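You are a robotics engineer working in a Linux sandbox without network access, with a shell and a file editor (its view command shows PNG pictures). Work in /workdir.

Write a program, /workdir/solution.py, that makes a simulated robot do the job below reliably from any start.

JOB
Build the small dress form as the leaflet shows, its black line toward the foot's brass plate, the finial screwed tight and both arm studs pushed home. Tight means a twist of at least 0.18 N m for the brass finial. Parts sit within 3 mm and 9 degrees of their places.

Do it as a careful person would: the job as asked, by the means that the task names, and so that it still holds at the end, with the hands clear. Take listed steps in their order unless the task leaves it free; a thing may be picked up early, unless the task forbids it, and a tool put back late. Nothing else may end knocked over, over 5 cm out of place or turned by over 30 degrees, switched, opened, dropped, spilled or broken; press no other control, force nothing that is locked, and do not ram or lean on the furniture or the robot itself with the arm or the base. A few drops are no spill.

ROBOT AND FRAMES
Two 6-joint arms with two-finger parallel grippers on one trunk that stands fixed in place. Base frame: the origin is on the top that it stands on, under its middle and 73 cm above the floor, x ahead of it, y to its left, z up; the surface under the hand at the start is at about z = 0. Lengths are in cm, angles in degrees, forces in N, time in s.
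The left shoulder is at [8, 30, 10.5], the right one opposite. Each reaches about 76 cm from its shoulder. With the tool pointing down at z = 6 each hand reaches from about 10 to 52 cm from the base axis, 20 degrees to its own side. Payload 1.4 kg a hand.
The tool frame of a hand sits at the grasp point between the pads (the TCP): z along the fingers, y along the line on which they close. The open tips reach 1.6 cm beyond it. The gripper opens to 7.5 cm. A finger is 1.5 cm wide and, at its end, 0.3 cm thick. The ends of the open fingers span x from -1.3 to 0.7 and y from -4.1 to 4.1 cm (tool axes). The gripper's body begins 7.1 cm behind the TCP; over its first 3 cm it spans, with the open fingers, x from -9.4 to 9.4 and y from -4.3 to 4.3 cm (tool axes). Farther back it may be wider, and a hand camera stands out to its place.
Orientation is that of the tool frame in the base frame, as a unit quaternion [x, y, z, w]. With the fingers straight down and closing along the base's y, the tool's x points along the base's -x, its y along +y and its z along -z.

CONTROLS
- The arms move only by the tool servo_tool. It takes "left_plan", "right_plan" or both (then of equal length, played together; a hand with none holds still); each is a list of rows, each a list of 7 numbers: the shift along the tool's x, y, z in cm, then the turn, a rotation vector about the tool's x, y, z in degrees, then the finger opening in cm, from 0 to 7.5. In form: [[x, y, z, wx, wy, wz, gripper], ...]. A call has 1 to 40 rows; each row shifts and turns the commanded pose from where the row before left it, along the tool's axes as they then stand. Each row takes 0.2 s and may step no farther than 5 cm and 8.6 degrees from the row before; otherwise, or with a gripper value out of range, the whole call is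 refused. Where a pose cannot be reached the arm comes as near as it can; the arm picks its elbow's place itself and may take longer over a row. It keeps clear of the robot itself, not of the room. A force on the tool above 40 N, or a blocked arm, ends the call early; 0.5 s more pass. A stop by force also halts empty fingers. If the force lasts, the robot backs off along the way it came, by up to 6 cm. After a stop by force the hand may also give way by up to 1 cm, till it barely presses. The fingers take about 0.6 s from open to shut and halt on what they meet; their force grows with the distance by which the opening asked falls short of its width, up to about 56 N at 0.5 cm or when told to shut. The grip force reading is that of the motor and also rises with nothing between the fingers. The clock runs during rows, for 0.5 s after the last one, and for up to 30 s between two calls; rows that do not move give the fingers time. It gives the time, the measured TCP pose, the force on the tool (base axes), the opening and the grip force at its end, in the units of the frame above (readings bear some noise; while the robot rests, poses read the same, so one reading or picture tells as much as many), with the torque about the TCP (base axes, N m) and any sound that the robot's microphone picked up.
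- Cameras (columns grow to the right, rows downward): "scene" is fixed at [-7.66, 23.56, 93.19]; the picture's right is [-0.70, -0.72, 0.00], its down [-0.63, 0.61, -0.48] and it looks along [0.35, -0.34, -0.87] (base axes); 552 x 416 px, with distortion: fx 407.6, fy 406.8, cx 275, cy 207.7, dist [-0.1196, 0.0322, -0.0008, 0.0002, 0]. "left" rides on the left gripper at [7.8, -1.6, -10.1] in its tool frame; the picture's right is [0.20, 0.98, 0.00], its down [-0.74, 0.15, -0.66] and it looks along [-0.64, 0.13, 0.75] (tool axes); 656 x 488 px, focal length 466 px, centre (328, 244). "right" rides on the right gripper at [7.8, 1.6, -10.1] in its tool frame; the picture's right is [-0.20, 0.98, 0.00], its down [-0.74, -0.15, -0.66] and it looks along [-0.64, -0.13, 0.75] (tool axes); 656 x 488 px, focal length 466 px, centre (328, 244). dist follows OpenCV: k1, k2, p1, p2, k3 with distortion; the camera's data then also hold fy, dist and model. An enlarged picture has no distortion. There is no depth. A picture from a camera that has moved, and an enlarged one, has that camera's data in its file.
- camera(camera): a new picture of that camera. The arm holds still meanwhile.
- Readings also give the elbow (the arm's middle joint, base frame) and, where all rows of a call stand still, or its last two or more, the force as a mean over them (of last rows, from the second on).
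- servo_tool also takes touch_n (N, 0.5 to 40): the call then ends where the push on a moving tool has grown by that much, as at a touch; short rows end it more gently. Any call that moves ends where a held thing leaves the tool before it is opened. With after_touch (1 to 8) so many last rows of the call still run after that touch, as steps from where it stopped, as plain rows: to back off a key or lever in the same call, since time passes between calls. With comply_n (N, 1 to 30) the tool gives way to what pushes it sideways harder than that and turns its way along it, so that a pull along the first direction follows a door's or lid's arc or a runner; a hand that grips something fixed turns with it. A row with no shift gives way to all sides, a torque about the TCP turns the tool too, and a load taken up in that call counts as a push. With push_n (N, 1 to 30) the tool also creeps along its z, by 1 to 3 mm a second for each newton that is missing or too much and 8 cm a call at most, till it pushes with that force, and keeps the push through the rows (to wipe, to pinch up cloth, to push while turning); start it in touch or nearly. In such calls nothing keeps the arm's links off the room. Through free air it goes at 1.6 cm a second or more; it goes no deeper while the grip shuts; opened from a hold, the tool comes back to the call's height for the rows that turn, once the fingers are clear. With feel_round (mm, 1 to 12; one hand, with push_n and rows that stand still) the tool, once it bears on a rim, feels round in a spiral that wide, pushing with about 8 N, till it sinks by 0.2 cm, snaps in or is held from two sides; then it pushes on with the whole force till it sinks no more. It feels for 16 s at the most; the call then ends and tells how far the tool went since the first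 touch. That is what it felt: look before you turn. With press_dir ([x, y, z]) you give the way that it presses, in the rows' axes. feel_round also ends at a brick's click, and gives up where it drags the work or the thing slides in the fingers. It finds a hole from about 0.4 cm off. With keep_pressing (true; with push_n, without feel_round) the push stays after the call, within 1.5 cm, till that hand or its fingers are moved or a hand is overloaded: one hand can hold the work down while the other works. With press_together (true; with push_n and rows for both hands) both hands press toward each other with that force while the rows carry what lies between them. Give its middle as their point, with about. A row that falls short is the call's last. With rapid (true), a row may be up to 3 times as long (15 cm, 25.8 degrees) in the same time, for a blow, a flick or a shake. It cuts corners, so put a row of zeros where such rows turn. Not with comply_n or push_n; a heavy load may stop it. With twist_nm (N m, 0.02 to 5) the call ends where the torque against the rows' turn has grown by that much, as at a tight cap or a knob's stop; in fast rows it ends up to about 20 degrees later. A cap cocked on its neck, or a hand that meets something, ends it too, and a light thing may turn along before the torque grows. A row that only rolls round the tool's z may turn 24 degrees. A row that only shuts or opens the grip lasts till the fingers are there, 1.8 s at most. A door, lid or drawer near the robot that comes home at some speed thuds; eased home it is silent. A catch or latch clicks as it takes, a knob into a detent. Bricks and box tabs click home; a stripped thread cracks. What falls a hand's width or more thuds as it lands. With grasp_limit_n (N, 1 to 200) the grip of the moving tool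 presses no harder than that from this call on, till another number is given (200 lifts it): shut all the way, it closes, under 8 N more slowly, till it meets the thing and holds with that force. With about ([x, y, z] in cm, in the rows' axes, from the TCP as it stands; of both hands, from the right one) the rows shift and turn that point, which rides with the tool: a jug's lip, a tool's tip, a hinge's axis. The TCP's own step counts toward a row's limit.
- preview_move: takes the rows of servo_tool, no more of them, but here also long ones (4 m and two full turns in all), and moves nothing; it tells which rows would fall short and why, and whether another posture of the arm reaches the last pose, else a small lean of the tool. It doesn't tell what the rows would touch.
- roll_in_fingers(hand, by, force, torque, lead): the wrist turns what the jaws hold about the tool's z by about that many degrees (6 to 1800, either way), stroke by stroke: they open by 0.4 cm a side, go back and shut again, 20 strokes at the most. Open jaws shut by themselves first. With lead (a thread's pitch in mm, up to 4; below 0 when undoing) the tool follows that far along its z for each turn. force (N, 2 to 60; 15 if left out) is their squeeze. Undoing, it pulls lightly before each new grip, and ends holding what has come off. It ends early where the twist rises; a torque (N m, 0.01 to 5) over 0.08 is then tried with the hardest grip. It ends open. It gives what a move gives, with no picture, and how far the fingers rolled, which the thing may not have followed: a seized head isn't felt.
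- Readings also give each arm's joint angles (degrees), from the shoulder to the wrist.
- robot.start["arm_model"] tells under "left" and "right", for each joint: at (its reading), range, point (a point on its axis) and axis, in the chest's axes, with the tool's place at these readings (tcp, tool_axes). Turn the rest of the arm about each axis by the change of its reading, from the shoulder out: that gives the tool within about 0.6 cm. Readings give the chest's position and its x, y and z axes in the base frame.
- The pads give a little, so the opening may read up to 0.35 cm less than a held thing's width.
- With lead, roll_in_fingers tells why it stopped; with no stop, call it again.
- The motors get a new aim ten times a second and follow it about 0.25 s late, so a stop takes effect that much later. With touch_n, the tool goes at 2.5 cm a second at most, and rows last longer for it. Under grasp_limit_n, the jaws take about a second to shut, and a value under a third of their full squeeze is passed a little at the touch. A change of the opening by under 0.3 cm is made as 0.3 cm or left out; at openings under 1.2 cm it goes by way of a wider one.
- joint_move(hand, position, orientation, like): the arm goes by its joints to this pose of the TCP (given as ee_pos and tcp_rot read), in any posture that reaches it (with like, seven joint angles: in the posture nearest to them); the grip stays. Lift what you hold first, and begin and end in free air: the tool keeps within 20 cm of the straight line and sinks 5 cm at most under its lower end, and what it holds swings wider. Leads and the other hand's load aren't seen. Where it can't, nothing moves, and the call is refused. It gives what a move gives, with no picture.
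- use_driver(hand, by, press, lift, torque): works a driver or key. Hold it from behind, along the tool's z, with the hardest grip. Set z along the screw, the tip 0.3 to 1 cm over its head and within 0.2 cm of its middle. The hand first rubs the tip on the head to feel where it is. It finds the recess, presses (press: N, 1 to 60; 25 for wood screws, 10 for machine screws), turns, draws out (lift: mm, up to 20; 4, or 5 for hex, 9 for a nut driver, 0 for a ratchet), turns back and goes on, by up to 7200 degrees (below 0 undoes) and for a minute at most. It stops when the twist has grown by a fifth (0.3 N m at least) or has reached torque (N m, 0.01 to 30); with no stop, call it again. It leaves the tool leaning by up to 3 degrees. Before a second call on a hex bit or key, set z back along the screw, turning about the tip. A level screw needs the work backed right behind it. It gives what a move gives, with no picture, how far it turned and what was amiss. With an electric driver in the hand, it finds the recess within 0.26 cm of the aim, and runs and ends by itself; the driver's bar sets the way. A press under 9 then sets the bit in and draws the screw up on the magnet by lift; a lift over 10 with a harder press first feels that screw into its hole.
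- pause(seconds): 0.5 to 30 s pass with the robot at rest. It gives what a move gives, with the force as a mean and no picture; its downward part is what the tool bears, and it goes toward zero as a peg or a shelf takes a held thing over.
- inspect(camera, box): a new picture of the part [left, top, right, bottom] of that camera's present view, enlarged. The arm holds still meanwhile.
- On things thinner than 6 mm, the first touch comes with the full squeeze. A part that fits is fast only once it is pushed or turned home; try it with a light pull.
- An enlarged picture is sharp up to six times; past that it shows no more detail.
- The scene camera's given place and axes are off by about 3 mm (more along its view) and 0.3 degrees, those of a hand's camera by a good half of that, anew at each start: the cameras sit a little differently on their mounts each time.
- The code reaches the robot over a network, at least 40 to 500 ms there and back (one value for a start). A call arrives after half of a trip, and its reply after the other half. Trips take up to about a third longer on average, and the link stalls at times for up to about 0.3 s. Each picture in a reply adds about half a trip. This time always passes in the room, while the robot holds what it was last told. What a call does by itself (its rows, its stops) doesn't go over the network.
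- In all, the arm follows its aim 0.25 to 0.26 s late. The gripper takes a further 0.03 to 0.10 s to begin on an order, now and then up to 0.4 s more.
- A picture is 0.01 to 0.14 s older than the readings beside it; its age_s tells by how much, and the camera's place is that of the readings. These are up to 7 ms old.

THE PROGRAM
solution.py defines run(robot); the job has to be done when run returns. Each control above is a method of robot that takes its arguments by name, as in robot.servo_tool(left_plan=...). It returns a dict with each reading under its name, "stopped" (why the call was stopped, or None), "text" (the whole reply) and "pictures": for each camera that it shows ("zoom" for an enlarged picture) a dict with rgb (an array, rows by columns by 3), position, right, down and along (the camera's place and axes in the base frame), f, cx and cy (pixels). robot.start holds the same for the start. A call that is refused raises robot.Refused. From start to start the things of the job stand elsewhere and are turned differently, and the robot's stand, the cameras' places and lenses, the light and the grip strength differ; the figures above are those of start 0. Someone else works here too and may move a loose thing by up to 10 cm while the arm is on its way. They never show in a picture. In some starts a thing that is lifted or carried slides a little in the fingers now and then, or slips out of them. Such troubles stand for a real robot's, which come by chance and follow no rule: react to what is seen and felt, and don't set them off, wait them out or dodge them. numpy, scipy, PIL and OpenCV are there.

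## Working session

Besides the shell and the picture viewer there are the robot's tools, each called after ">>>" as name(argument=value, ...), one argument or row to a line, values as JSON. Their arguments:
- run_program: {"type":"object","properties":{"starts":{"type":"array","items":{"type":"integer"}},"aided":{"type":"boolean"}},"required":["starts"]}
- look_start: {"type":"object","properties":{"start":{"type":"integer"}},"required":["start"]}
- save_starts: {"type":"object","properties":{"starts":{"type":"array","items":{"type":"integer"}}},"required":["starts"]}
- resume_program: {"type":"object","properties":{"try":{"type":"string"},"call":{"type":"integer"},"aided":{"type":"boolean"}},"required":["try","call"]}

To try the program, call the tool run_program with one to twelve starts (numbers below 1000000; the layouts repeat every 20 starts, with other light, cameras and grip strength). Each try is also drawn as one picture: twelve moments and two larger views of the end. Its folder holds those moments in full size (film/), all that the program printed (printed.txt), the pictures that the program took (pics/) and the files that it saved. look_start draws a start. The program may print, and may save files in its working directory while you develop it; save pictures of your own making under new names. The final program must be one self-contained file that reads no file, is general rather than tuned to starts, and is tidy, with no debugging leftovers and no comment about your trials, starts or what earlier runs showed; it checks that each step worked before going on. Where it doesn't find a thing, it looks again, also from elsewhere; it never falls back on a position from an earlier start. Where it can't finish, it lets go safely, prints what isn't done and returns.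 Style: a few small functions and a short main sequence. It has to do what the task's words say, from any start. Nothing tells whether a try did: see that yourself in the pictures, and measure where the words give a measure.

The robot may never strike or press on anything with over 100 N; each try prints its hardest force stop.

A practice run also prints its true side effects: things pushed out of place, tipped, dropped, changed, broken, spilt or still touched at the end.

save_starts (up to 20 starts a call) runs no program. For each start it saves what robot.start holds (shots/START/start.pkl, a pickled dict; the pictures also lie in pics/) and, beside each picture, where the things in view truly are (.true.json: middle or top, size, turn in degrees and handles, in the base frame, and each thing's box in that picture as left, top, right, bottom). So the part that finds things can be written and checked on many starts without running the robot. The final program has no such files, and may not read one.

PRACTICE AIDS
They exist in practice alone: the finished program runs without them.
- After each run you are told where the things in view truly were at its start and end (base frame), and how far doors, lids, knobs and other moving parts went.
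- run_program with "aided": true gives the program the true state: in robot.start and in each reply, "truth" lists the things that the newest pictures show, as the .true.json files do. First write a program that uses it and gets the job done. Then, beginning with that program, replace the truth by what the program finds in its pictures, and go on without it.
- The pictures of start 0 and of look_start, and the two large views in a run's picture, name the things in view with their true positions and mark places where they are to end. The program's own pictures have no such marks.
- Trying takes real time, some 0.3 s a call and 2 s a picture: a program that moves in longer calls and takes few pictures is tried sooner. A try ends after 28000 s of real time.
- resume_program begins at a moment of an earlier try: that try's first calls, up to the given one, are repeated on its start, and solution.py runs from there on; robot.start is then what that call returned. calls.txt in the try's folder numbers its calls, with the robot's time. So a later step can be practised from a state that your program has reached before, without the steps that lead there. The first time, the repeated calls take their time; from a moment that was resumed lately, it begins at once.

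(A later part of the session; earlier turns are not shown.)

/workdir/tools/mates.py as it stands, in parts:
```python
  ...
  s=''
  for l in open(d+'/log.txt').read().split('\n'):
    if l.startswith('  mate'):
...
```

```bash
cd /workdir && cat src/hand.py
```

```text
# ---------------------------------------------------------------- taking and setting down

WEIGHTS = {"foot": 11.5, "column": 3.0, "holder": 1.5, "hip": 0.8, "finial": 0.8}
NEAR = (0.8, 0.8, 0.2, 0.6, 0.6, 4)
IN_HAND = (0.5, 0.5, 0.3, 1.5, 1.5, 1.5)
Grip = namedtuple("Grip", "arm grasp opening cost")


class Lost(Trouble):
    """A thing is not where it was believed to be."""

    def __init__(self, name):
        super().__init__(f"the {name} is not where it was")
        self.name = name


def backed(tool, distance=6.0):
    return tool @ up(-distance)


def nearby(view, place, turns=(0,), depths=(0, -0.8, 0.8)):
    """Guesses round a pose: nearer, farther and turned."""
    ray = (place[:3, 3] - view.eye) / np.linalg.norm(place[:3, 3] - view.eye)
    return [nudge(place, place[:3, 3], np.r_[depth * ray * [1, 1, 0], 0, 0, by]) for depth in depths for by in turns]


def locate(arm, name, spread=NEAR):
    """Measure a thing's place with the hand's camera, together with what it sits on or carries."""
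    view, group = arm.look(), company(arm.places, name)
    name = next(iter(group))
    before, rigid = arm.places[name], {name: np.eye(4)} if name == "foot" else group
    turns = (0,) if name in ROUND and pitch_of(before) < 45 else (0, -8, 8, -16, 16, -24, -32)[:7 if name == "foot" else 3]
    found = fit([view], joined(rigid), nearby(view, before, turns), 2, spread, rigid)
    dev_fit(view, name, found, joined(rigid), rigid)  #dev
    dev_log("locate", NF[0], name, found.score, found.seen, found.pose[:3, 3] - before[:3, 3], rotvec(found.pose @ inv(before)), quiet=True)  #dev
    if found.seen > 0.1 or not arm.held:
        if found.score + 0.1 * (name in DIM_EDGED) < 0.45:
            raise Lost(name)
        put(arm.places, group, pose(found.pose[:3, 3], rot(2, rotvec(found.pose @ inv(before))[2]) @ before[:3, :3]))
    return view


def swing(by):
    """A turn about the line between the pads."""
    return up(1.2) @ pose(rotation=rot(1, by)) @ up(-1.2)


def swing_scores(arm, view, swings, reach=1.0):
    loads = arm.tool @ swing(swings) @ arm.hold
    return np.array([fit([view], MESHES[arm.held], [load], reach, IN_HAND, (arm.held,)).score for load in loads])


def note_slide(arm, side):
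    """The column can slide down between the pads, which shows only at its lower end."""
    slides = np.arange(0, 10, 1.5)
    fits = [fit([side], MESHES["column end"], [arm.tool @ arm.hold @ up(-by)], 1.2, IN_HAND, ("column",)) for by in slides]
    scores = np.array([found.score * (found.seen > 0.6 or by < 2) for found, by in zip(fits, slides)])
    if scores.max() > max(scores[:2].max() + 0.1, 0.38):
        dev_log("SLID", slides[scores.argmax()], scores)  #dev
        arm.hold = arm.hold @ up(-slides[scores.argmax()])


def look_at_load(arm, side=None):
    """A view of the load. It can swing between the pads, which shows a little in this view and well in one from the side."""
    if arm.width < 0.5:
        raise Lost(arm.held)
    if side and arm.held == "column":
        note_slide(arm, side)
    view, swings = arm.look(), np.arange(-69, 70, 3) if side else np.arange(-30, 31, 6)
    scores, doubts = swing_scores(arm, view, swings), 0.08 * (swings != 0) + np.abs(swings) / 400
    if side:
        scores, doubts = gaussian_filter1d(scores + 2 * swing_scores(arm, side, swings, 1.5), 1.3) / 3, np.abs(swings) / 500
    best = np.argmax(scores - doubts)
    if swings[best]: dev_log("swung", arm.held, swings[best], bool(side), scores[best], scores[swings == 0], quiet=True)  #dev
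    if scores[best] > (0.4 if arm.held == "column" else 0.5):
        arm.hold = swing(swings[best]) @ arm.hold
    return view


def check_hold(arm):
    """Measure how the load sits in the fingers."""
    view = look_at_load(arm)
    tool = arm.tool_at(view.q)
    found = fit([view], MESHES[arm.held], nearby(view, tool @ arm.hold, depths=(0, -0.4, 0.4)), 1, IN_HAND, (arm.held,))
    dev_fit(view, arm.held, found)  #dev
    dev_log("hold", NF[0], arm.held, found.score, found.seen, arm.width, found.pose[:3, 3] - (tool @ arm.hold)[:3, 3], rotvec(found.pose @ inv(tool @ arm.hold)), quiet=True)  #dev
    if found.score > 0.4:
        arm.hold = inv(tool) @ found.pose


def look_down_at(arm, name, tool):
    """Locate a thing from higher up than a flat grip would see it; returns the view, if there is a place for one."""
    heading, point = np.degrees(np.arctan2(tool[1, 2], tool[0, 2])), arm.places[name][:3, 3] + [0, 0, 2]
    tools = np.array([backed(tool_pose(point, heading + by, tilt), distance)
                      for tilt in (40, 30, 20) for distance in (8, 11, 14) for by in (0, 15, -15)])
    for tool in tools[arm.fits(tools, room=1.5)][:1]:
        arm.travel(tool)
        return locate(arm, name)


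def close_on(grip, name):
    arm = grip.arm
    rest(arm.other)
    arm.jaws(grip.opening)
    seen = name == "column" and not toppled(name, arm.places[name]) and look_down_at(arm, name, arm.places[name] @ grip.grasp)
    arm.travel(backed(arm.places[name] @ grip.grasp))
    if not seen:
        locate(arm, name)
    tool = arm.places[name] @ grip.grasp
    arm.settle(backed(tool, 3), backed(tool, 1.5), 0.35)
    if name in STUDS:
        locate(arm, name)
        tool = arm.places[name] @ grip.grasp
    arm.settle(backed(tool, 1.5), tool, 0.18)
    dev_log("at", (inv(tool) @ arm.tool)[:3, 3], rotvec(inv(tool) @ arm.tool), arm.bias, quiet=True)  #dev
    shut_on(arm, name)
    arm.hold[1, 3] = inv(grip.grasp)[1, 3]


def shut_on(arm, name):
    """Shut gently first, so that a thing that is not caught squarely is not flung away."""
    arm.jaws(0, 6)
    arm.jaws(0)
    dev_log("shut", name, arm.width, quiet=True)  #dev
    arm.load = company(arm.places, name) if name == "holder" else {name: np.eye(4)}
    arm.held, arm.hold, arm.weight = name, inv(arm.tool) @ arm.places[name], WEIGHTS.get(name, 0.3)
    arm.force[2] = -arm.weight
    for member in arm.load:
        del arm.places[member]


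def pin_holder(arm, keep_off):
    """Press the holder to the table with shut fingertips, if that can be done clear of the other hand's poses."""
    x, y, heading, tilt = RANDOM.uniform((-4, -5, 0, -25), (4, 5, 360, 48), (4000, 4)).T
    tools = arm.places["holder"] @ backed(tool_pose(np.c_[x, y, np.full(len(x), 0.8)], heading, tilt), 1.6)
    costs = strain(arm, up(np.array([1, 5])) @ tools[:, None], 0, ()) + np.abs(tilt) / 50
    good = np.flatnonzero(costs < np.inf)
    for tool in keep_off:
        apart = arm.apart(arm.joints(tools[good])[0], arm.other.joints(tool)[0], 0)
        costs[good] += np.where(apart > 2, 6 / apart.clip(1, 8), np.inf)
    dev_log("pin", costs.min(), (costs < np.inf).sum(), quiet=True)  #dev
    if costs.min() < np.inf:
        tool = tools[costs.argmin()]
        arm.jaws(0)
        arm.travel(up(5) @ tool)
        arm.go((up(1) @ tool, 0, 4))
        arm.trim()
        arm.go((tool, 0, 3), (tool, (0, 0, -8), 6))
        return arm


def unpin(arm):
    if arm.force[2] < 0:
        arm.go((arm.aim, 0, 5), (up(5) @ arm.aim, 0, 5))
        rest(arm)


def pull(arm, name, attempt):
    """Rock a part outward while the other hand watches the holder, or after two attempts pins it.

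    If the holder comes along, it is pushed back. Returns how far the part has come out."""
    def seat():
        with suppress(Lost):
            locate(eye, "holder", IN_HAND)
        return arm.places["holder"] @ RACKED[name]

    part, axis = arm.tool @ arm.hold, arm.places["holder"][:3, :3] @ RACKED[name][:3, 2].round()
    pivot = part[:3, 3] + axis
    level = nudge(arm.aim, pivot, np.r_[0, 0, 0, np.degrees(np.cross(part[:3, 2], axis))])
    way = [level, pose(4 * axis) @ level, pose(4 * axis + [0, 0, 6]) @ level]
    watch = "holder", pivot, lambda sights: 4 * np.abs(sights @ axis), way
    eye = attempt > 1 and pin_holder(arm.other, way[:2]) or vantage([arm.other], *watch) or arm
    rocks = (2, 3, 4.5)[attempt % 3] * np.array([(1, 0), (0, 1), (-1, 0), (0, -1), (0, 0)]) @ part[:3, :2].T
    first = seat()
    for stage in range(4):
        arm.go(*[(nudge(level, pivot, np.r_[0.25 * (5 * stage + k) * axis, rock]), (0, 0, -1), 3)
                 for k, rock in enumerate(rocks, 1)])
        moved = (seat() - first)[:3, 3] @ axis
        drawn = (arm.tool @ arm.hold - part)[:3, 3] @ axis - moved
        dev_log("drawn", name, eye.hand, drawn, "moved", moved, quiet=True)  #dev
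        if drawn > 2.8:
            break
        if moved > 0.8 and drawn < 1.4:
            arm.go((pose(drawn * axis) @ level, 0, 8))
            break
    unpin(arm.other)
    put(arm.places, company(arm.places, "holder"), settled("holder", arm.places["holder"]))
    return drawn


def draw_out(grip, name):
    """Ease a part out of the light holder. A grip too far in pinches the holder as well; one too far out slips off."""
    arm, racked = grip.arm, company(grip.arm.places, name)[name]
    out, drawn, empty = 0.3, 0.0, 0
    for attempt in range(9):
        if not arm.held:
            close_on(grip._replace(grasp=up(out) @ grip.grasp), name)
        if arm.width > 0.5:
            out, drawn = out + 0.15, drawn + pull(arm, name, attempt - empty)
        else:
            out, drawn, empty = out - 0.2, 0.0, empty + 1
        if empty == 3:
            raise Lost(name)
        if drawn > 2.4:
            return
        if drawn < 0.8:
            let_go(arm, grip.opening, arm.places["holder"] @ racked)
            arm.go((backed(arm.aim), 0, 5))
            drawn = 0.0
    raise Trouble(f"the {name} does not come out of the holder")


def take(grip, name):
    arm = grip.arm
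    if name in RACKED and "holder" in company(arm.places, name):
        draw_out(grip, name)
    else:
        close_on(grip, name)
    if arm.width < 0.5:
        let_go(arm, grip.opening, arm.tool @ arm.hold)
        raise Lost(name)
    if name == "column" and pitch_of(arm.tool @ arm.hold) > 45:
        across_wide_face = abs(arm.hold[1, 0]) > 0.7
        arm.hold = arm.hold @ spun(0 if across_wide_face == (arm.width > 1.15) else 90)
    arm.go((up(1) @ arm.aim, 0, 4), (up(3.5 if name == "column" else 6) @ arm.aim, 0, 5))
    check_hold(arm)


def let_go(arm, opening, place):
    arm.go((arm.aim, (0, 0, -arm.weight), 2))
    arm.jaws(opening)
    put(arm.places, arm.load, place)
    arm.force[2] += arm.weight
    arm.held, arm.weight = None, 0.0


def unrolled(name, grasp):
    """The grasp for setting down: a stud's is turned about its axis until the fingers open level."""
    roll = np.degrees(np.arctan(grasp[0, 1] / grasp[1, 1])) if name in STUDS and abs(grasp[2, 1]) < 0.7 else 0
    return spun(roll) @ grasp


def set_down(grip, place):
    arm, name = grip.arm, grip.arm.held
    arm.hold = inv(unrolled(name, inv(arm.hold)))
    tool = place @ inv(arm.hold)
    rest(arm.other)
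    arm.travel(up(6) @ tool)
    arm.go((up(1.5) @ tool, 0, 4))
    arm.trim()
    arm.go((tool, 0, 4), (up(-0.1) @ tool, (0, 0, -arm.weight - 1), 3))
    let_go(arm, arm.width + 0.7, settled(name, arm.tool @ arm.hold))
    arm.jaws(grip.opening)
    arm.go((backed(tool), 0, 5))
    locate(arm, name)


def outlook(arm, name, points, awkward, keep_off=(), cut_off=(), count=12000):
    """The cost and posture of the best place for a hand's camera to see one or more points on a thing.

    awkward rates the directions of sight; keep_off holds tool poses that the other arm is going to take,
    cut_off postures to which there is no way."""
    azimuth, dip, roll, distance = RANDOM.uniform((0, 10, 0, 20), (360, 68, 360, 52), (count, 4)).T
    points, sights = np.atleast_2d(points), rot(2, azimuth) @ rot(1, 90 + dip)
    cameras = pose(points.mean(0) - sights[:, :, 2] * distance[:, None], sights @ rot(2, roll) @ rot(0, -14))
    tools = cameras @ inv(arm.mount)
    q, reach = arm.joints(tools)
    cost = awkward(sights[:, :, 2]) + np.abs(dip - 32) / 20 + distance / 12 + np.abs(q - arm.posture).max(1) / 200
    for posture in cut_off:
        cost[np.abs(q - posture)[:, :3].max(1) < 25] = np.inf
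    good = np.flatnonzero((reach > 8) & (cost < 10) & in_frame(arm, tools, points).all(1))
    good = good[arm.room(q[good], 7.5, alone=True) > 3]
    for tool in keep_off:
        good = good[arm.apart(q[good], arm.other.joints(tool)[0], 7.5) > 7]
    for k in good[np.argsort(cost[good])]:
        if not behind_things(arm.places, cameras[k, :3, 3], points, company(arm.places, name)).any():
            return cost[k], q[k]
    return np.inf, None


def vantage(arms, *wish):
    """Take the hand with the best outlook there; returns its arm, or None if neither has one."""
    cut_off = []
    for count in (25000, 100000, 100000, 100000):
        options = [(*outlook(arm, *wish, cut_off=cut_off, count=count), arm) for arm in arms]
        cost, q, arm = min(options, key=lambda option: option[0])
        dev_log("NO vantage" if q is None else "vantage", arm.hand, wish[0], cost, q, quiet=True)  #dev
        if q is None:
            continue
        if arm.other in arms:
            rest(arm.other)
        with suppress(OutOfReach):
            arm.travel(arm.tool_at(q))
            arm.jaws(7.5)
            return arm
        cut_off.append(q)


def watching(worker, mouth, tools):
    """The wish to see a mouth on the form across the line of sight of the hand that works there in these poses."""
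    point = apply(mouth, [0, 0, 1])[0]
    along = unit(point - (tools[0] @ worker.mount)[:3, 3])
    return "foot", point, lambda sights: 3 * np.abs(sights @ along) + 6 * (sights @ mouth[:3, 2]).clip(0), tools


def find_line(cell, name):
    """Look at a slice's long side until it is clear where its black line is; returns whether it is."""
    for _ in range(4):
        place = cell.places[name]
        arm = vantage(cell.arms, name, place[:3, 3] + [0, 0, 1], lambda sights: 14 * (1 - np.abs(sights @ place[:3, 1]))**2)
        if not arm:
            break
        view = locate(arm, name)
        place = cell.places[name]
        turned = place @ pose([0, 2 * BLOCKS[name][0][1], 0], rot(2, 180))
        front_shows = apply(inv(place), view.eye)[0, 1] < 0
        vote = line_vote(view, name, place) if front_shows else -line_vote(view, name, turned)
        dev_log("line", name, front_shows, vote, OPT[-1:] and OPT[-1][0][0], quiet=vote > 0)  #dev
        if vote > 0:
            return True
        if vote < 0:
            cell.places[name] = turned
    return False


def triangulate(views, places, point, least=0.36, through=(), reach=1.6):
    """How some things have moved together, from several views, each trusted across its line of sight to a point."""
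    mesh, guess = joined({name: pose(-point) @ place for name, place in places.items()}), pose(point)
    stiffness, pull = np.diag(1 / np.square(IN_HAND)), np.zeros(6)
    for whole in views:
        view = copy(whole)
        view.blocked = lambda eye, points, skip: whole.blocked(eye, points, skip) | (cdist(points, [point])[:, 0] > 8)
        found = fit([view], mesh, nearby(view, guess, depths=(0, -0.7, 0.7)), reach, IN_HAND, (*places, *through))
        step = np.r_[found.pose[:3, 3] - point, rotvec(found.pose)]
        dev_fit(view, next(iter(places)), found, mesh, (*places, *through))  #dev
        dev_log("  tri", NF[0], next(iter(places)), found.score, found.seen, step, quiet=True)  #dev
        if found.score > least:
            along = np.outer(*[unit(point - view.eye)] * 2)
            trust = block_diag((np.eye(3) - along) / 0.05**2 + along / 0.5**2, (np.eye(3) - along) / 2**2 + along / 0.6**2)
            stiffness, pull = stiffness + trust, pull + trust @ step
    if not pull.any():
        raise Lost(next(iter(places)))
    return nudge(np.eye(4), point, np.linalg.solve(stiffness, pull))


def stack(places):
    """The column with what is on it, or the bare foot."""
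    return {name: places[name] for name in list(company(places, "foot"))[1:] or ["foot"]}


def tie(view, places):
    """Correct a view's camera by where it shows things whose places are trusted."""
    point = next(iter(places.values()))[:3, 3]
    for reach, least in ((3, 0.3), (0.8, 0.42)):
        moved = triangulate([view], places, point, least, reach=reach)
        view.camera = pose(point - apply(moved, point)[0]) @ view.camera


def both_views(arm, side_on=False):
    """Views through both hands' cameras, tied together by the load, whose hold is measured anew."""
    other = arm.other.look()
    own = look_at_load(arm, other if side_on else None)
    load = arm.tool @ arm.hold
    load = triangulate([own], {arm.held: load}, load[:3, 3]) @ load
    arm.hold = inv(arm.tool) @ load
    with suppress(Lost):
        tie(other, {arm.held: load})
        return own, other
    return own,


def line_up(arm, mouth, *earlier):
    """Where a mouth on the form really is."""
    return triangulate(both_views(arm, arm.held in RACKED) + earlier, stack(arm.places), mouth[:3, 3], 0.32) @ mouth
```

```bash
cd /workdir && cat src/plan.py src/job.py
```

```text
# ---------------------------------------------------------------- choosing grips and spots

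GRIP_HEIGHTS = {"foot": 3.4, "stem": 2.6, "finial": 2.4, "hip": 2.2, "bust": 2.1, "rib": 2.2, "hem plate": 1.72,
                "neck plate": 1.72}
PIN = 1.6
# A stud as it lies: the origin under its head, x along its pin and z up.
LYING = pose([0, 0, PIN], np.array([[0, 0, -1], [0, -1, 0], [-1, 0, 0]]))


def grasp_of(name, heading, tilt, lean=0, behind=0.0, height=None):
    """A tool pose in a thing's frame, with the pads across its middle or some way behind that."""
    height = height or GRIP_HEIGHTS.get(name, 1.9) + (BLOCKS[name][0][3] + 1) * abs(np.sin(np.radians(lean)))
    back = rot(2, heading)[:, 0] * (behind + np.sin(np.radians(tilt)))
    return tool_pose([0, BLOCKS[name][0][1], height] - back, heading, tilt, lean)


def stud_grasp(heading, tilt):
    """A grasp of a lying stud's head with the fingers kept behind its underside."""
    tool = tool_pose([0, 0, 0], heading, tilt)
    outline = apply(tool, np.vstack([np.linspace((0.63, 0, 1.5), (0.74, 0, -1.35)),
                                     np.linspace((-0.45, 0, 1.5), (-2.72, 0, -1.35))]))
    height = -apply(tool, [0.1, 0, 1.5])[0, 2] - 0.1 - 0.6 * np.cos(np.radians(tilt))
    ahead = outline[outline[:, 2] + height < 1.3, 0].max()
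    return LYING @ pose([-ahead - 0.3, 0, height]) @ tool


def stud_grips(arm, heading, tilt, cost):
    """A grasp of a stud, rolled more or less about its axis."""
    return [Grip(arm, spun(roll) @ stud_grasp(heading, tilt), 4.5, cost + abs(roll) / 100)
            for roll in range(-45, 46, 15)]


def headings_of(name):
    return range(0, 360, 30 if name in ROUND else 180 if name in SLICES else 90)


def symmetries(name):
    step = 360 if name in (*LINED, *STUDS) else 15 if name in ROUND else 180
    return spun(np.arange(0, 360, step))


def opening_for(name):
    return 6.0 if name == "foot" else min(2 * BLOCKS[name][0][3] + 2.5, 7.5)


def table_grips(cell, name):
    place = cell.places[name]
    if toppled(name, place) and name == "column":
        level = place[:3, :3].T @ rot(2, heading_of(place[:, 2:]))
        return [Grip(arm, pose([0, 0, along], level) @ backed(tool_pose([0, 0, 0], heading, tilt), 0.8), 2.6,
                     1 + abs(tilt) / 100 + abs(along - 12) / 6)
                for arm in cell.arms for heading in (0, 180) for tilt in (0, 25, -20) for along in (7, 9.5, 12, 15)]
    if toppled(name, place):
        frame = inv(resting(name, (0, 0, 0), 0, pitch_for(name, place)))
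        return [Grip(arm, frame @ grasp_of(name, heading, tilt, height=height), opening_for(name) + 0.5, 1 + heading % 180 / 90)
                for arm in cell.arms for heading in (0, 90, 180, 270)
                for tilt, height in ((0, 1.9), (20, 1.8), (35, 1.7), (46, 1.65), (-25, 1.8))]
    if name in STUDS:
        slants = (0, 56), (0, 45), (0, 30), (180, -15), (180, 0)
        by_its_ends = [backed(LYING @ tool_pose([0.2, 0, 0], heading, tilt), 0.9) for heading in (90, -90) for tilt in (0, 20, 40)]
        return [grip for arm in cell.arms for slant in slants for grip in stud_grips(arm, *slant, 1)] + [
            Grip(arm, grasp, 4.5, 2.5) for arm in cell.arms for grasp in by_its_ends]
    if name == "holder":
        return [Grip(arm, pose([0, y, 0]) @ grasp_of(name, heading, tilt, height=height), opening, 1 + abs(tilt) / 100)
                for y, height, opening, headings in ((3, 2.9, 5.5, (0, 90, 180, 270)), (-3.8, 4.2, 4.2, (0, 180)))
                for arm in cell.arms for heading in headings for tilt in (0, 20, 40, -25)]
    slants = [(tilt, 0) for tilt in (0, 20, 40, 47, -25)]
    if name in (*LINED, "finial"):
        slants += [(tilt, lean) for tilt in (0, 35) for lean in (-8, 8)]
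    return [Grip(arm, grasp_of(name, heading, tilt, lean), opening_for(name), 1 + abs(tilt) / 100 + abs(lean) / 6)
            for arm in cell.arms for heading in headings_of(name) for tilt, lean in slants]


def strain(arm, tools, opening, skip, least=0.3):
    """How awkward each row of tool poses is; infinite where one is out of reach or meets something."""
    q, reach = arm.joints(tools)
    reach, room = reach.min(1), np.zeros(len(tools))
    good = reach > 4
    if good.any():
        room[good] = arm.room(q[good].reshape(-1, 6), opening, skip, low=True, alone=True).reshape(good.sum(), -1).min(1)
    return np.where(room > least, (1 - reach / 15).clip(0) + (1 - reach / 90) / 10 + (1 - room / 1.5).clip(0), np.inf)


def moving_with(name):
    return (name, *STUDS) if name == "holder" else (name,)


def grip_cost(grip, name, places, skip=()):
    tools = places @ grip.grasp
    stages = np.stack([tools, backed(tools, 3), backed(tools), up(6) @ tools], 1)
    tips = apply(tools, [(0, -grip.opening / 2, 1.5), (0, grip.opening / 2, 1.5)])[..., 2].min(-1)
    return np.where(tips > 0, grip.cost, np.inf) + strain(grip.arm, stages, grip.opening, skip or moving_with(name))


def putting_cost(grip, name, places):
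    return grip_cost(grip._replace(grasp=unrolled(name, grip.grasp)), name, places)


def taking_costs(cell, name, places):
    return np.min([grip_cost(grip, name, places) for grip in table_grips(cell, name)], 0)


def taking_cost(cell, name):
    return taking_costs(cell, name, cell.places[name][None])[0]


def on_top(cell, points, margin=3):
    """Whether points lie well inside the part of the table that the things themselves stood on."""
    return np.array([cv2.pointPolygonTest(cell.top, tuple(point[:2]), True) > margin for point in points])


def free_spots(cell, name, pitch, count=250):
    spots = np.c_[RANDOM.uniform((12, -50), (50, 50), (4000, 2)), np.zeros(4000)]
    spots = spots[on_top(cell, spots, 9 if name in (*STUDS, "holder") else 3)]
    girth = np.hypot(*MESHES[name].edges[:, 0, :2].T).max()
    spots = spots[free_space(cell.places, spots, moving_with(name)) > max(girth, 2.5) + 1.5]
    places = resting(name, spots, RANDOM.uniform(0, 360, len(spots)), pitch)
    if name == "column" and pitch:
        bars = apply(places, np.linspace((0, 0, 0), (0, 0, 25), 11))
        clear = (free_space(cell.places, bars, (name,)).min(1) > 2.2) & on_top(cell, bars[:, 0]) & on_top(cell, bars[:, -1])
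        return (places[clear][:count // 2, None] @ spun(np.arange(0, 360, 90))).reshape(-1, 4, 4)
    return places[:count]


def next_move(cell, name, spots, ends):
    """The grip and spot that begin the easiest way over the table to a spot with a low end cost.

    The first spot is where the thing stands; None means that it had best stay there."""
    grips = table_grips(cell, name)
    costs = np.array([np.r_[grip_cost(grip, name, spots[:1]), putting_cost(grip, name, spots[1:])] for grip in grips]) / 2
    remaining = ends
    for _ in range(4):
        onward = (costs + remaining)[:, 1:]
        remaining = np.minimum(ends, (costs + onward.min(1, keepdims=True)).min(0))
    if np.isinf(remaining[0]):
        raise OutOfReach(f"no way to take the {name}")
    best = (costs[:, 0] + onward.min(1)).argmin()
    dev_log("move", name, grips[best].arm.hand, grips[best].cost, remaining[0], ends[0], spots[1 + onward[best].argmin()][:2, 3], quiet=True)  #dev
    return (grips[best], spots[1 + onward[best].argmin()]) if remaining[0] < ends[0] else None


def best_drag(cell, name):
    """The easiest way to slide a thing to where it can be taken: its cost, the arm, its pose and the shift."""
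    place, (_, _, length, _, _, _, _), top = cell.places[name], BLOCKS[name][0], BLOCKS[name][-1][6]
    shifts = np.array([far * rot(2, way)[:, 0] for far in (5, 9, 13, 18) for way in range(0, 360, 15)])
    path = place[:3, 3] + shifts[:, None] * np.linspace(0, 1, 10)[:, None]
    clear = free_space(cell.places, path, (name,))
    shifts = shifts[(clear.min(1) > min(clear[0, 0] - 0.2, length + 0.5)) & on_top(cell, path[:, -1])]
    best = np.inf, None, None, None
    if len(shifts):
        ends = taking_costs(cell, name, pose(shifts) @ place) + np.linalg.norm(shifts, axis=1) / 40
        heading, tilt = np.mgrid[0:360:15, -30:51:10].reshape(2, -1)
        tools = backed(tool_pose(place[:3, 3] + [0, 0, top - 0.2], heading, tilt), 1.6)
        for shift, end in zip(shifts[ends.argsort()[:6]], np.sort(ends)):
            for arm in cell.arms:
                stages = np.stack([backed(tools), tools, pose(shift / 2) @ tools, pose(shift) @ backed(tools, 0.1)], 1)
                costs = end + strain(arm, stages, 0, (name,)) + np.abs(tilt) / 60
                best = min(best, (costs.min(), arm, tools[costs.argmin()], shift), key=lambda option: option[0])
    return best


def drag(cell, name):
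    """Slide a thing out of an awkward corner with shut fingertips in its hole; returns whether that was done."""
    upright_with_hole = name in LOOSE[:-1] and pitch_of(cell.places[name]) < 45
    awkward = taking_cost(cell, name) if upright_with_hole else 0
    cost, arm, tool, shift = best_drag(cell, name) if awkward > 2.6 else (np.inf,) * 4
    if not cost < awkward + 0.5:
        return False
    dev_log("drag", name, arm.hand, awkward, cost, shift, quiet=True)  #dev
    before = cell.places[name]
    rest(arm.other)
    arm.jaws(0)
    arm.travel(backed(tool))
    locate(arm, name)
    tool = pose((cell.places[name] - before)[:3, 3]) @ tool
    arm.settle(backed(tool, 3), up(0.7) @ tool, 0.18)
    arm.go((tool, 0, 3), (tool, (0, 0, -3), 3), (pose(shift) @ tool, (0, 0, -3), 24))
    cell.places[name] = pose((arm.tool - tool)[:3, 3] * [1, 1, 0]) @ cell.places[name]
    arm.go((up(1) @ arm.aim, 0, 5), (up(1) @ backed(arm.aim, 5), 0, 5))
    locate(arm, name)
    return True


def bring(cell, name, end_cost, targets=()):
    """Hand a thing over the table until its place has a low end cost."""
    for _ in range(7):
        place = cell.places[name]
        spots = np.array([place, *targets, *free_spots(cell, name, pitch_for(name, place))])
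        ends = end_cost(spots)
        if ends[0] < ends.min() + 1:
            return
        if not drag(cell, name):
            move = next_move(cell, name, spots, ends)
            if move is None:
                return
            take(move[0], name)
            set_down(*move)
    raise Trouble(f"the {name} does not get to a good place")


def present(cell, name, grips):
    """Move the holder if a part in it cannot be taken where it stands."""
    def costs(spots, skip):
        places = [spots @ RACKED[name] @ by for by in symmetries(name)]
        return np.min([grip_cost(grip, name, at, skip) for grip in grips for at in places], 0)

    def end_cost(spots):
        if costs(spots[:1], (name,))[0] < np.inf:
            return np.zeros(len(spots))
        return np.r_[np.inf, costs(spots[1:], ("holder", *RACKED)) + gap(spots[0], spots[1:])[0] / 20]

    bring(cell, "holder", end_cost)


def look_over(cell, name):
    """See from close by, across its axis, which way up a fallen thing has come to rest."""
    place = cell.places[name]
    steep = 5 * (1 - abs(place[2, 2]))
    arm = vantage(cell.arms, name, middle_of(name, place),
                  lambda sights: 4 * np.abs(sights @ place[:3, 2]) + steep * (1 + sights[:, 2]))
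    if arm:
        view = arm.look()
        fits = [identify(view, cell.places, name, MESHES[name], middle_of(name, place), pitch) for pitch in PITCHES[name]]
        found = max(fits, key=lambda found: found.score - 0.025 * toppled(name, found.pose))
        dev_fit(view, name, found)  #dev
        dev_log("look over", NF[0], name, np.array([f.score for f in fits]), truly(cell, name) if RAW else "", quiet=True)  #dev
        if found.score < 0.44:
            raise Lost(name)
        cell.places[name] = perch(cell.places, name, middle_of(name, found.pose)) @ settled(name, found.pose)
    return pitch_of(cell.places[name])


def find_column(cell):
    """Look for the fallen column from above and through the hands, each time at the stripe that the last view showed."""
    points = TABLE_CELLS[cdist(TABLE_CELLS, [cell.places["column"][:3, 3]])[:, 0] < 32]
    area = points
    for look in range(8):
        arm = look % 4 > 1 and vantage(cell.arms, "column", points[[2, -3]], lambda sights: 6 * (1 + sights[:, 2]))
        for other in () if arm else cell.arms:
            stand_aside(other, cell.scene.eye, points if look % 4 else area)
        view = arm.look() if arm else cell.overview(area if look < 4 else TABLE_CELLS)
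        middle, heading = stripe(view, cell.places)
        found = lying_column(view, cell.places, middle, heading)
        if found.score > 0.5 - 0.01 * look and found.seen > 0.85 - 0.05 * look:
            dev_fit(view, "column", found)  #dev
            dev_log("found column", look, found.score, found.seen, middle_of("column", found.pose), pitch_of(found.pose))  #dev
            cell.places["column"] = found.pose
            return
        points = middle + np.outer(np.linspace(-18, 18, 13), rot(2, heading)[:, 0])
    raise Missing("cannot find the column")


def stand_up(cell, name):
    """Turn a fallen thing over, most of a quarter turn at a time; it tips the rest of the way by itself."""
    for _ in range(5):
        pitch = look_over(cell, name)
        if not toppled(name, cell.places[name]):
            return cell.fallen.discard(name)
        if name in LINED:
            break
        leaning = [spot for by in (68, 78) for spot in free_spots(cell, name, pitch - by, 300)]
        bring(cell, name, lambda spots: np.where(pitch_of(spots) < pitch - 60, pitch_of(spots) / 30, np.inf), leaning)
    raise Trouble(f"the {name} has fallen over and cannot be stood up")


# ---------------------------------------------------------------- fitting parts together

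# The parts that sit so low that the hand has to swing back for its body to pass beside the column.
SWUNG = ("hem plate", "hip", "waist")
SWING = swing(-11)


def mate(arm, mouth, inward, side, lean=(10, 9), begin=(0.42, 0.4), play=0.0, eased=0.1):
    """Start a square peg in its slot: lean one corner in, slide it into the slot's corner and straighten.

    inward is 1 when the arm holds the peg and -1 when it holds the slot; play is how far the other part gives;
    eased is the share of the push that stays on for each step of the slide. Returns whether the load has sunk in."""
    corner = inward * np.array(side)
    leaning = np.multiply(lean, [-side[1], side[0]])

    def leg(slide, share, height, down, across=(0, 0), twist=0.0, rows=3):
        tool = mouth @ pose([*(slide * corner), height], turn([*(share * leaning), twist])) @ inv(arm.hold)
        force = mouth[:3, :3] @ [*(1.3 * corner * across), -3 * down]
        return tool, np.r_[force, np.cross(tool[:3, :3] @ arm.hold[:3, 3], force) / 100], rows

    near, far = -np.array(begin), play + 0.3
    arm.settle(leg(near, 1, 2 - inward / 2, 0)[0], leg(near, 1, 1.15 - 0.55 * inward, 0)[0])
    for legs in ([leg(near, 1, 0, 0, rows=5), leg(near, 1, 0, 1, rows=2)],
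                 [leg(near + step * (far - near), 1, -0.1, down, 0.7 * step, rows=2)
                  for step in (0.25, 0.5, 0.75, 1) for down in (eased, 1)],
                 [leg(far, 1, -0.2, 1, (1, 0), 3), leg(far, 1, -0.3, 1, (0, 1), -3), leg(far, 1, -0.3, 1, (0.4, 0.4))],
                 [leg(play, 0.4, -0.4, 1, (0.3, 0.3), 2), leg(play / 2, 0, -0.7, 1, twist=-2), leg(0, 0, -1.4, 1)]):
        arm.go(*legs)
        dev_log("  mate", (inv(mouth) @ arm.tool @ arm.hold)[:3, 3], rotvec(inv(mouth) @ arm.tool @ arm.hold), quiet=True)  #dev
    return (inv(mouth) @ arm.tool @ arm.hold)[2, 3] < -0.7


def swing_back(arm, by):
    """Turn the hand round a load that is held fast elsewhere, which pivots in a light grip."""
    arm.jaws(0, 10)
    arm.go((arm.aim @ by, arm.force, 8))
    arm.hold = inv(by) @ arm.hold


def undo_swing(arm, hold):
    """Make good how far a load that stands on its end has swung between the pads from an earlier hold."""
    look_at_load(arm, arm.other.look())
    swung = rotvec(arm.hold @ inv(hold))[1]
    if abs(swung) > 7:
        dev_log("swing back", swung)  #dev
        swing_back(arm, swing(swung))
        arm.jaws(0)


def corners_in_reach(arm, mouth, grasp):
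    """The corners toward which the arm can lean a part over a mouth, easiest first, with its poses and room to spare."""
    sides = np.array([(1, 1), (-1, -1), (1, -1), (-1, 1)])
    leaning = mouth @ pose([0, 0, 1], turn(11 * np.c_[-sides[:, 1], sides[:, 0], np.zeros(4)])) @ grasp
    q, reach = arm.joints(leaning)
    room = arm.room(q, 1.0, ("column", *company(arm.places, "foot")), low=True, alone=True)
    reach = np.where(room > 0.3, reach, reach.clip(max=0))
    order = np.argsort(-reach)[:max((reach > 6).sum(), 1)]
    return sides[order], [mouth @ up(2) @ grasp, *leaning[order]], reach.max()


def join(arm, mouth, inward, *earlier, **how):
    """Line the load up with a thing's mouth and start it there, trying each corner in turn."""
    hover, hold, tried = mouth @ up(2 - inward / 2), arm.hold, []
    rest(arm.other)
    arm.travel(up(1.5) @ hover @ inv(hold))
    vantage([arm.other], *watching(arm, mouth, corners_in_reach(arm, mouth, inv(hold))[1]))
    dev_log("join", arm.hand, arm.held, quiet=True)  #dev
    for _ in range(10):
        arm.go((hover @ inv(arm.hold), 0, 5))
        found = line_up(arm, mouth, *earlier)
        tried.append(min(corners_in_reach(arm, mouth, inv(arm.hold))[0].tolist(), key=tried.count))
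        started = sunk = mate(arm, found, inward, tried[-1], **how)
        if arm.held == "neck plate" or arm.held == "column" and sunk:
            found = line_up(arm, mouth, *earlier)
            x, y, depth = (found - arm.tool @ arm.hold)[:3, 3]
            started = depth > 0.27 and np.hypot(x, y) < 1.2
            dev_log("seen in", arm.held, x, y, depth, quiet=True)  #dev
        if arm.held == "column" and started == sunk:
            undo_swing(arm, hold)
        if started:
            dev_log("joined", arm.held, tried, quiet=True)  #dev
            return found
    raise Trouble(f"the {arm.held} does not go on")


def lower(arm, seat, push=3.0):
    """Slide the load down to its seat, rocking it where it binds."""
    before = np.inf
    for _ in range(12):
        height = (arm.tool @ arm.hold - seat)[2, 3]
        dev_log("  lower", (inv(seat) @ arm.tool @ arm.hold)[:3, 3], rotvec(inv(seat) @ arm.tool @ arm.hold), quiet=True)  #dev
        if height < 0.7 and before <= 4:
            return
        goal, rock = max(height - 4, 0), 2.5 * (height > before - 0.5)
        ways = [(rock, 0, 0), (0, rock, rock), (-rock, 0, 0), (0, -rock, -rock)] * bool(rock) + [(0, 0, 0)]
        force = (0, 0, -push if goal == 0 else -1)
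        arm.go(*[(seat @ pose([0, 0, goal], turn(way)) @ inv(arm.hold), force, 3 if rock else 8) for way in ways])
        before = height
    raise Trouble(f"the {arm.held} does not slide down to its seat")


def build_grips(cell, name, foot, thorough=True):
    """The grips with which an arm can put a part on the form; thorough also asks how well the other arm could watch."""
    if name == "column":
        slants = [(tilt, -0.45, height) for tilt, height in ((58, 4.6), (58, 7), (66, 6.5), (66, 9), (76, 9), (76, 12))]
        stages, opening = [1.4, 3.4, 9], 4.5
        if toppled(name, cell.places[name]):
            slants, opening = [(tilt, -0.25, height) for height in (7.5, 9) for tilt in (58, 66, 76)], 3.0
    else:
        slants = [(55, 0, 3.3) if name == "stem" else (45, 0.15 if "plate" in name else 0.3, None)]
        stages, opening = [SEATS[name], (SEATS[name] + 26) / 2, 26, 29.5], opening_for(name)
    grips, mouth = [], foot @ up(3.38 if name == "column" else 25.4)
    for arm in cell.arms:
        for rank, (tilt, behind, height) in enumerate(slants):
            grasps = np.array([grasp_of(name, heading, tilt, 0, behind, height) for heading in headings_of(name)])
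            tools = foot @ up(np.array(stages)) @ grasps[:, None]
            if name in SWUNG:
                tools[:, :2] = tools[:, :2] @ SWING
            tools = np.concatenate([tools, backed(tools[:, :1], 4)], 1)
            costs = strain(arm, tools, opening, (name, *company(cell.places, "foot")))
            if name in ROUND:
                costs[costs.argsort()[1:]] = np.inf
            for grasp, cost in zip(grasps[costs < np.inf], costs[costs < np.inf]):
                _, leaning, spare = corners_in_reach(arm, mouth, grasp)
                watched = outlook(arm.other, *watching(arm, mouth, leaning))[0] if thorough else 0
                cost += max(1 - spare / 20, 0) + np.clip(watched - 4, 0, 6) / 2
                grips.append(Grip(arm, grasp, opening, 2 * cost + rank / 2))
    return grips


def fetch(cell, name, grips=None):
    """Take a part with a grip for building, after handing it over the table to where that is possible."""
    for arm in cell.arms:
        if arm.held == name:
            return arm
    turns, grips = symmetries(name), grips or build_grips(cell, name, cell.places["foot"])
    if not grips:
        raise OutOfReach(f"no arm can put the {name} on the form")

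    def costs(spots):
        places = (spots[:, None] @ turns).reshape(-1, 4, 4)
        return np.array([grip_cost(grip, name, places).reshape(len(spots), -1) for grip in grips])

    if "holder" in company(cell.places, name):
        present(cell, name, table_grips(cell, name) if name in STUDS else grips)
    for _ in range(2):
        sure = name not in LINED or find_line(cell, name)
        bring(cell, name, lambda spots: costs(spots).min((0, 2)))
        if sure:
            break
    else:
        raise Trouble(f"cannot make out the black line of the {name}")
    here = costs(cell.places[name][None])[:, 0]
    grip, by = np.unravel_index(here.argmin(), here.shape)
    cell.places[name] = cell.places[name] @ turns[by]
    take(grips[grip], name)
    checkpoint(cell, "took " + name)  #dev
    return grips[grip].arm


def seat_load(arm, seat, opening):
    """Lower the load to its seat and let go; take hold again if the camera shows it hanging above."""
    name, place = arm.held, arm.places["foot"] @ up(SEATS[arm.held])
    for _ in range(3):
        lower(arm, seat)
        let_go(arm, opening, place)
        arm.go((backed(arm.aim, 4), 0, 5))
        view = arm.look()
        found = fit([view], MESHES[name], [seat], 1.5, (0.25, 0.25, 0.6, 1.5, 1.5, 3), (name,))
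        dev_fit(view, name, found)  #dev
        dev_log("seated", NF[0], name, found.score, (found.pose - seat)[:3, 3], quiet=True)  #dev
        if found.score < 0.45 or (found.pose - seat)[2, 3] < 0.8:
            return
        arm.go((backed(arm.aim, -4), 0, 5))
        arm.places[name] = found.pose
        shut_on(arm, name)
    raise Trouble(f"the {name} does not stay on its seat")


def look_ahead(arm, mouth):
    """Yields a view of a mouth from a little way back, as it is out of the picture from right above."""
    tool = mouth @ inv(arm.hold)
    across = tool[:3, 1]
    tools = np.array([nudge(tool, mouth[:3, 3], np.r_[np.cross([0, 0, back], across), 13 * across]) for back in (8, 10, 6)])
    rest(arm.other)
    for tool in tools[arm.fits(tools)][:1]:
        arm.travel(tool)
        yield arm.look()


def set_column(cell):
    if "column" in company(cell.places, "foot"):
        return
    arm, mouth = fetch(cell, "column"), cell.places["foot"] @ up(3.38)
    mouth = join(arm, mouth, 1, *look_ahead(arm, mouth))
    seat_load(arm, pose(mouth[:3, 3], rot(2, heading_of(mouth))) @ up(SEATS["column"] - 3.38), 4.5)


def thread(cell, name):
    if name in company(cell.places, "foot"):
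        return
    arm, foot = fetch(cell, name), cell.places["foot"]
    begin = (0.35, 0.3) if name in ROUND else (0.3, 0.12)
    mouth = join(arm, foot @ up(25.4), -1, lean=(9, 7), begin=begin, play=1.2, eased=1)
    seat = pose([*foot[:2, 3], mouth[2, 3] - 25.4 + SEATS[name]], foot[:3, :3])
    rest(arm.other)
    if name in SWUNG:
        lower(arm, up(21 - SEATS[name]) @ seat, 0)
        swing_back(arm, SWING)
    seat_load(arm, seat, opening_for(name))
```

```bash
cd /workdir && grep -h "^site" runs/05[1-9]*/log.txt runs/06[35]*/log.txt -H | sed 's/runs\///; s/\/log.txt//' | awk '{split($1,a,"start"); split(a[2],b,":"); print b[1]%20, b[1], $2,$3,$4,$5,$6,$7}' | sort -n | uniq; ls shots/10/pics; cat tools/all.py
```

```text
0 160 6.76 [26. 2.] -96.00  
0 200 6.78 [26. 2.] -96.00  
0 200 6.84 [26. 0.] -102.00  
0 220 6.75 [26. 2.] -96.00  
1 181 5.06 [20. 0.] 78.00  
1 201 5.04 [20. -2.] 78.00  
1 41 5.14 [20. 0.] 102.00  
1 81 5.03 [20. -2.] 78.00  
2 162 7.88 [26. -2.] -102.00  
2 222 7.85 [26. -2.] -78.00  
2 42 7.83 [34. -4.] -114.00  
3 163 6.14 [24. 4.] 108.00  
3 203 6.15 [22. 4.] 108.00  
3 63 6.10 [20. 2.] 96.00  
4 184 6.59 [26. 0.] -72.00  
4 224 6.40 [28. -2.] -78.00  
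4 44 6.58 [28. 0.] -78.00  
4 84 6.48 [26. 2.] 78.00  
5 185 5.32 [26. 2.] 78.00  
5 205 5.40 [26. 2.] 78.00  
5 45 5.29 [26. 4.] 84.00  
5 85 5.34 [26. 2.] 78.00  
6 166 6.21 [20. 2.] -96.00  
6 186 6.30 [20. 2.] -78.00  
6 226 5.94 [20. 2.] -96.00  
7 167 5.66 [20. 2.] 102.00  
7 187 5.79 [22. 2.] -102.00  
7 227 5.67 [20. 2.] 102.00  
7 47 5.17 [20. 0.] -96.00  
7 47 5.23 [20. -2.] -102.00  
7 47 5.97 [22. 2.] 90.00  
8 168 5.83 [26. 2.] -96.00  
8 208 5.90 [28. 0.] 108.00  
8 88 6.04 [28. 0.] 102.00  
9 169 5.75 [26. 2.] 78.00  
9 229 5.67 [26. 0.] 78.00  
10 170 11.98 [34. 14.] 120.00  
10 170 12.05 [34. 14.] 120.00  
10 190 14.49 [32. 12.] 120.00  
10 210 14.68 [30. 12.] 120.00  
10 230 11.07 [30. 14.] 120.00  
10 230 12.55 [30. 14.] 120.00  
10 90 10.60 [32. 12.] 120.00  
10 90 11.34 [32. 12.] 120.00  
11 191 6.51 [18. -4.] -108.00  
11 211 6.50 [18. -2.] -108.00  
11 231 6.40 [22. 0.] -84.00  
11 71 6.65 [28. -2.] -78.00  
12 172 6.06 [18. 2.] 84.00  
12 172 6.20 [18. 0.] -78.00  
12 192 5.78 [20. 2.] -78.00  
12 232 6.44 [20. 4.] -66.00  
12 52 6.05 [20. 2.] -72.00  
13 173 5.68 [26. 4.] -96.00  
13 213 5.69 [26. 2.] -96.00  
13 233 5.78 [26. -2.] -78.00  
14 174 6.03 [30. 0.] -72.00  
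14 214 6.05 [30. 0.] -108.00  
14 54 5.91 [30. 2.] -102.00  
15 195 5.68 [18. -2.] -108.00  
15 235 5.88 [20. -2.] -102.00  
15 55 5.51 [20. -2.] -102.00  
15 75 5.55 [18. -2.] -108.00  
16 196 5.81 [22. -2.] 78.00  
16 216 5.59 [22. -4.] 90.00  
16 76 5.79 [22. -2.] 78.00  
17 197 6.07 [28. 0.] -102.00  
17 57 6.08 [28. -2.] -108.00  
17 77 5.94 [28. 2.] -102.00  
18 198 5.61 [18. -4.] -90.00  
18 58 5.51 [18. -2.] -102.00  
19 179 6.29 [26. 8.] 114.00  
19 219 6.40 [26. 2.] 78.00  
19 239 6.38 [26. 2.] 78.00  
19 59 6.23 [28. 6.] 114.00  
000_left.json
000_left.png
000_left.true.json
000_right.json
000_right.png
000_right.true.json
000_scene.json
000_scene.png
000_scene.true.json
import sys
exec(open('/workdir/tools/sim.py').read())
for s in map(int,sys.argv[1:]): simrun(s)
```

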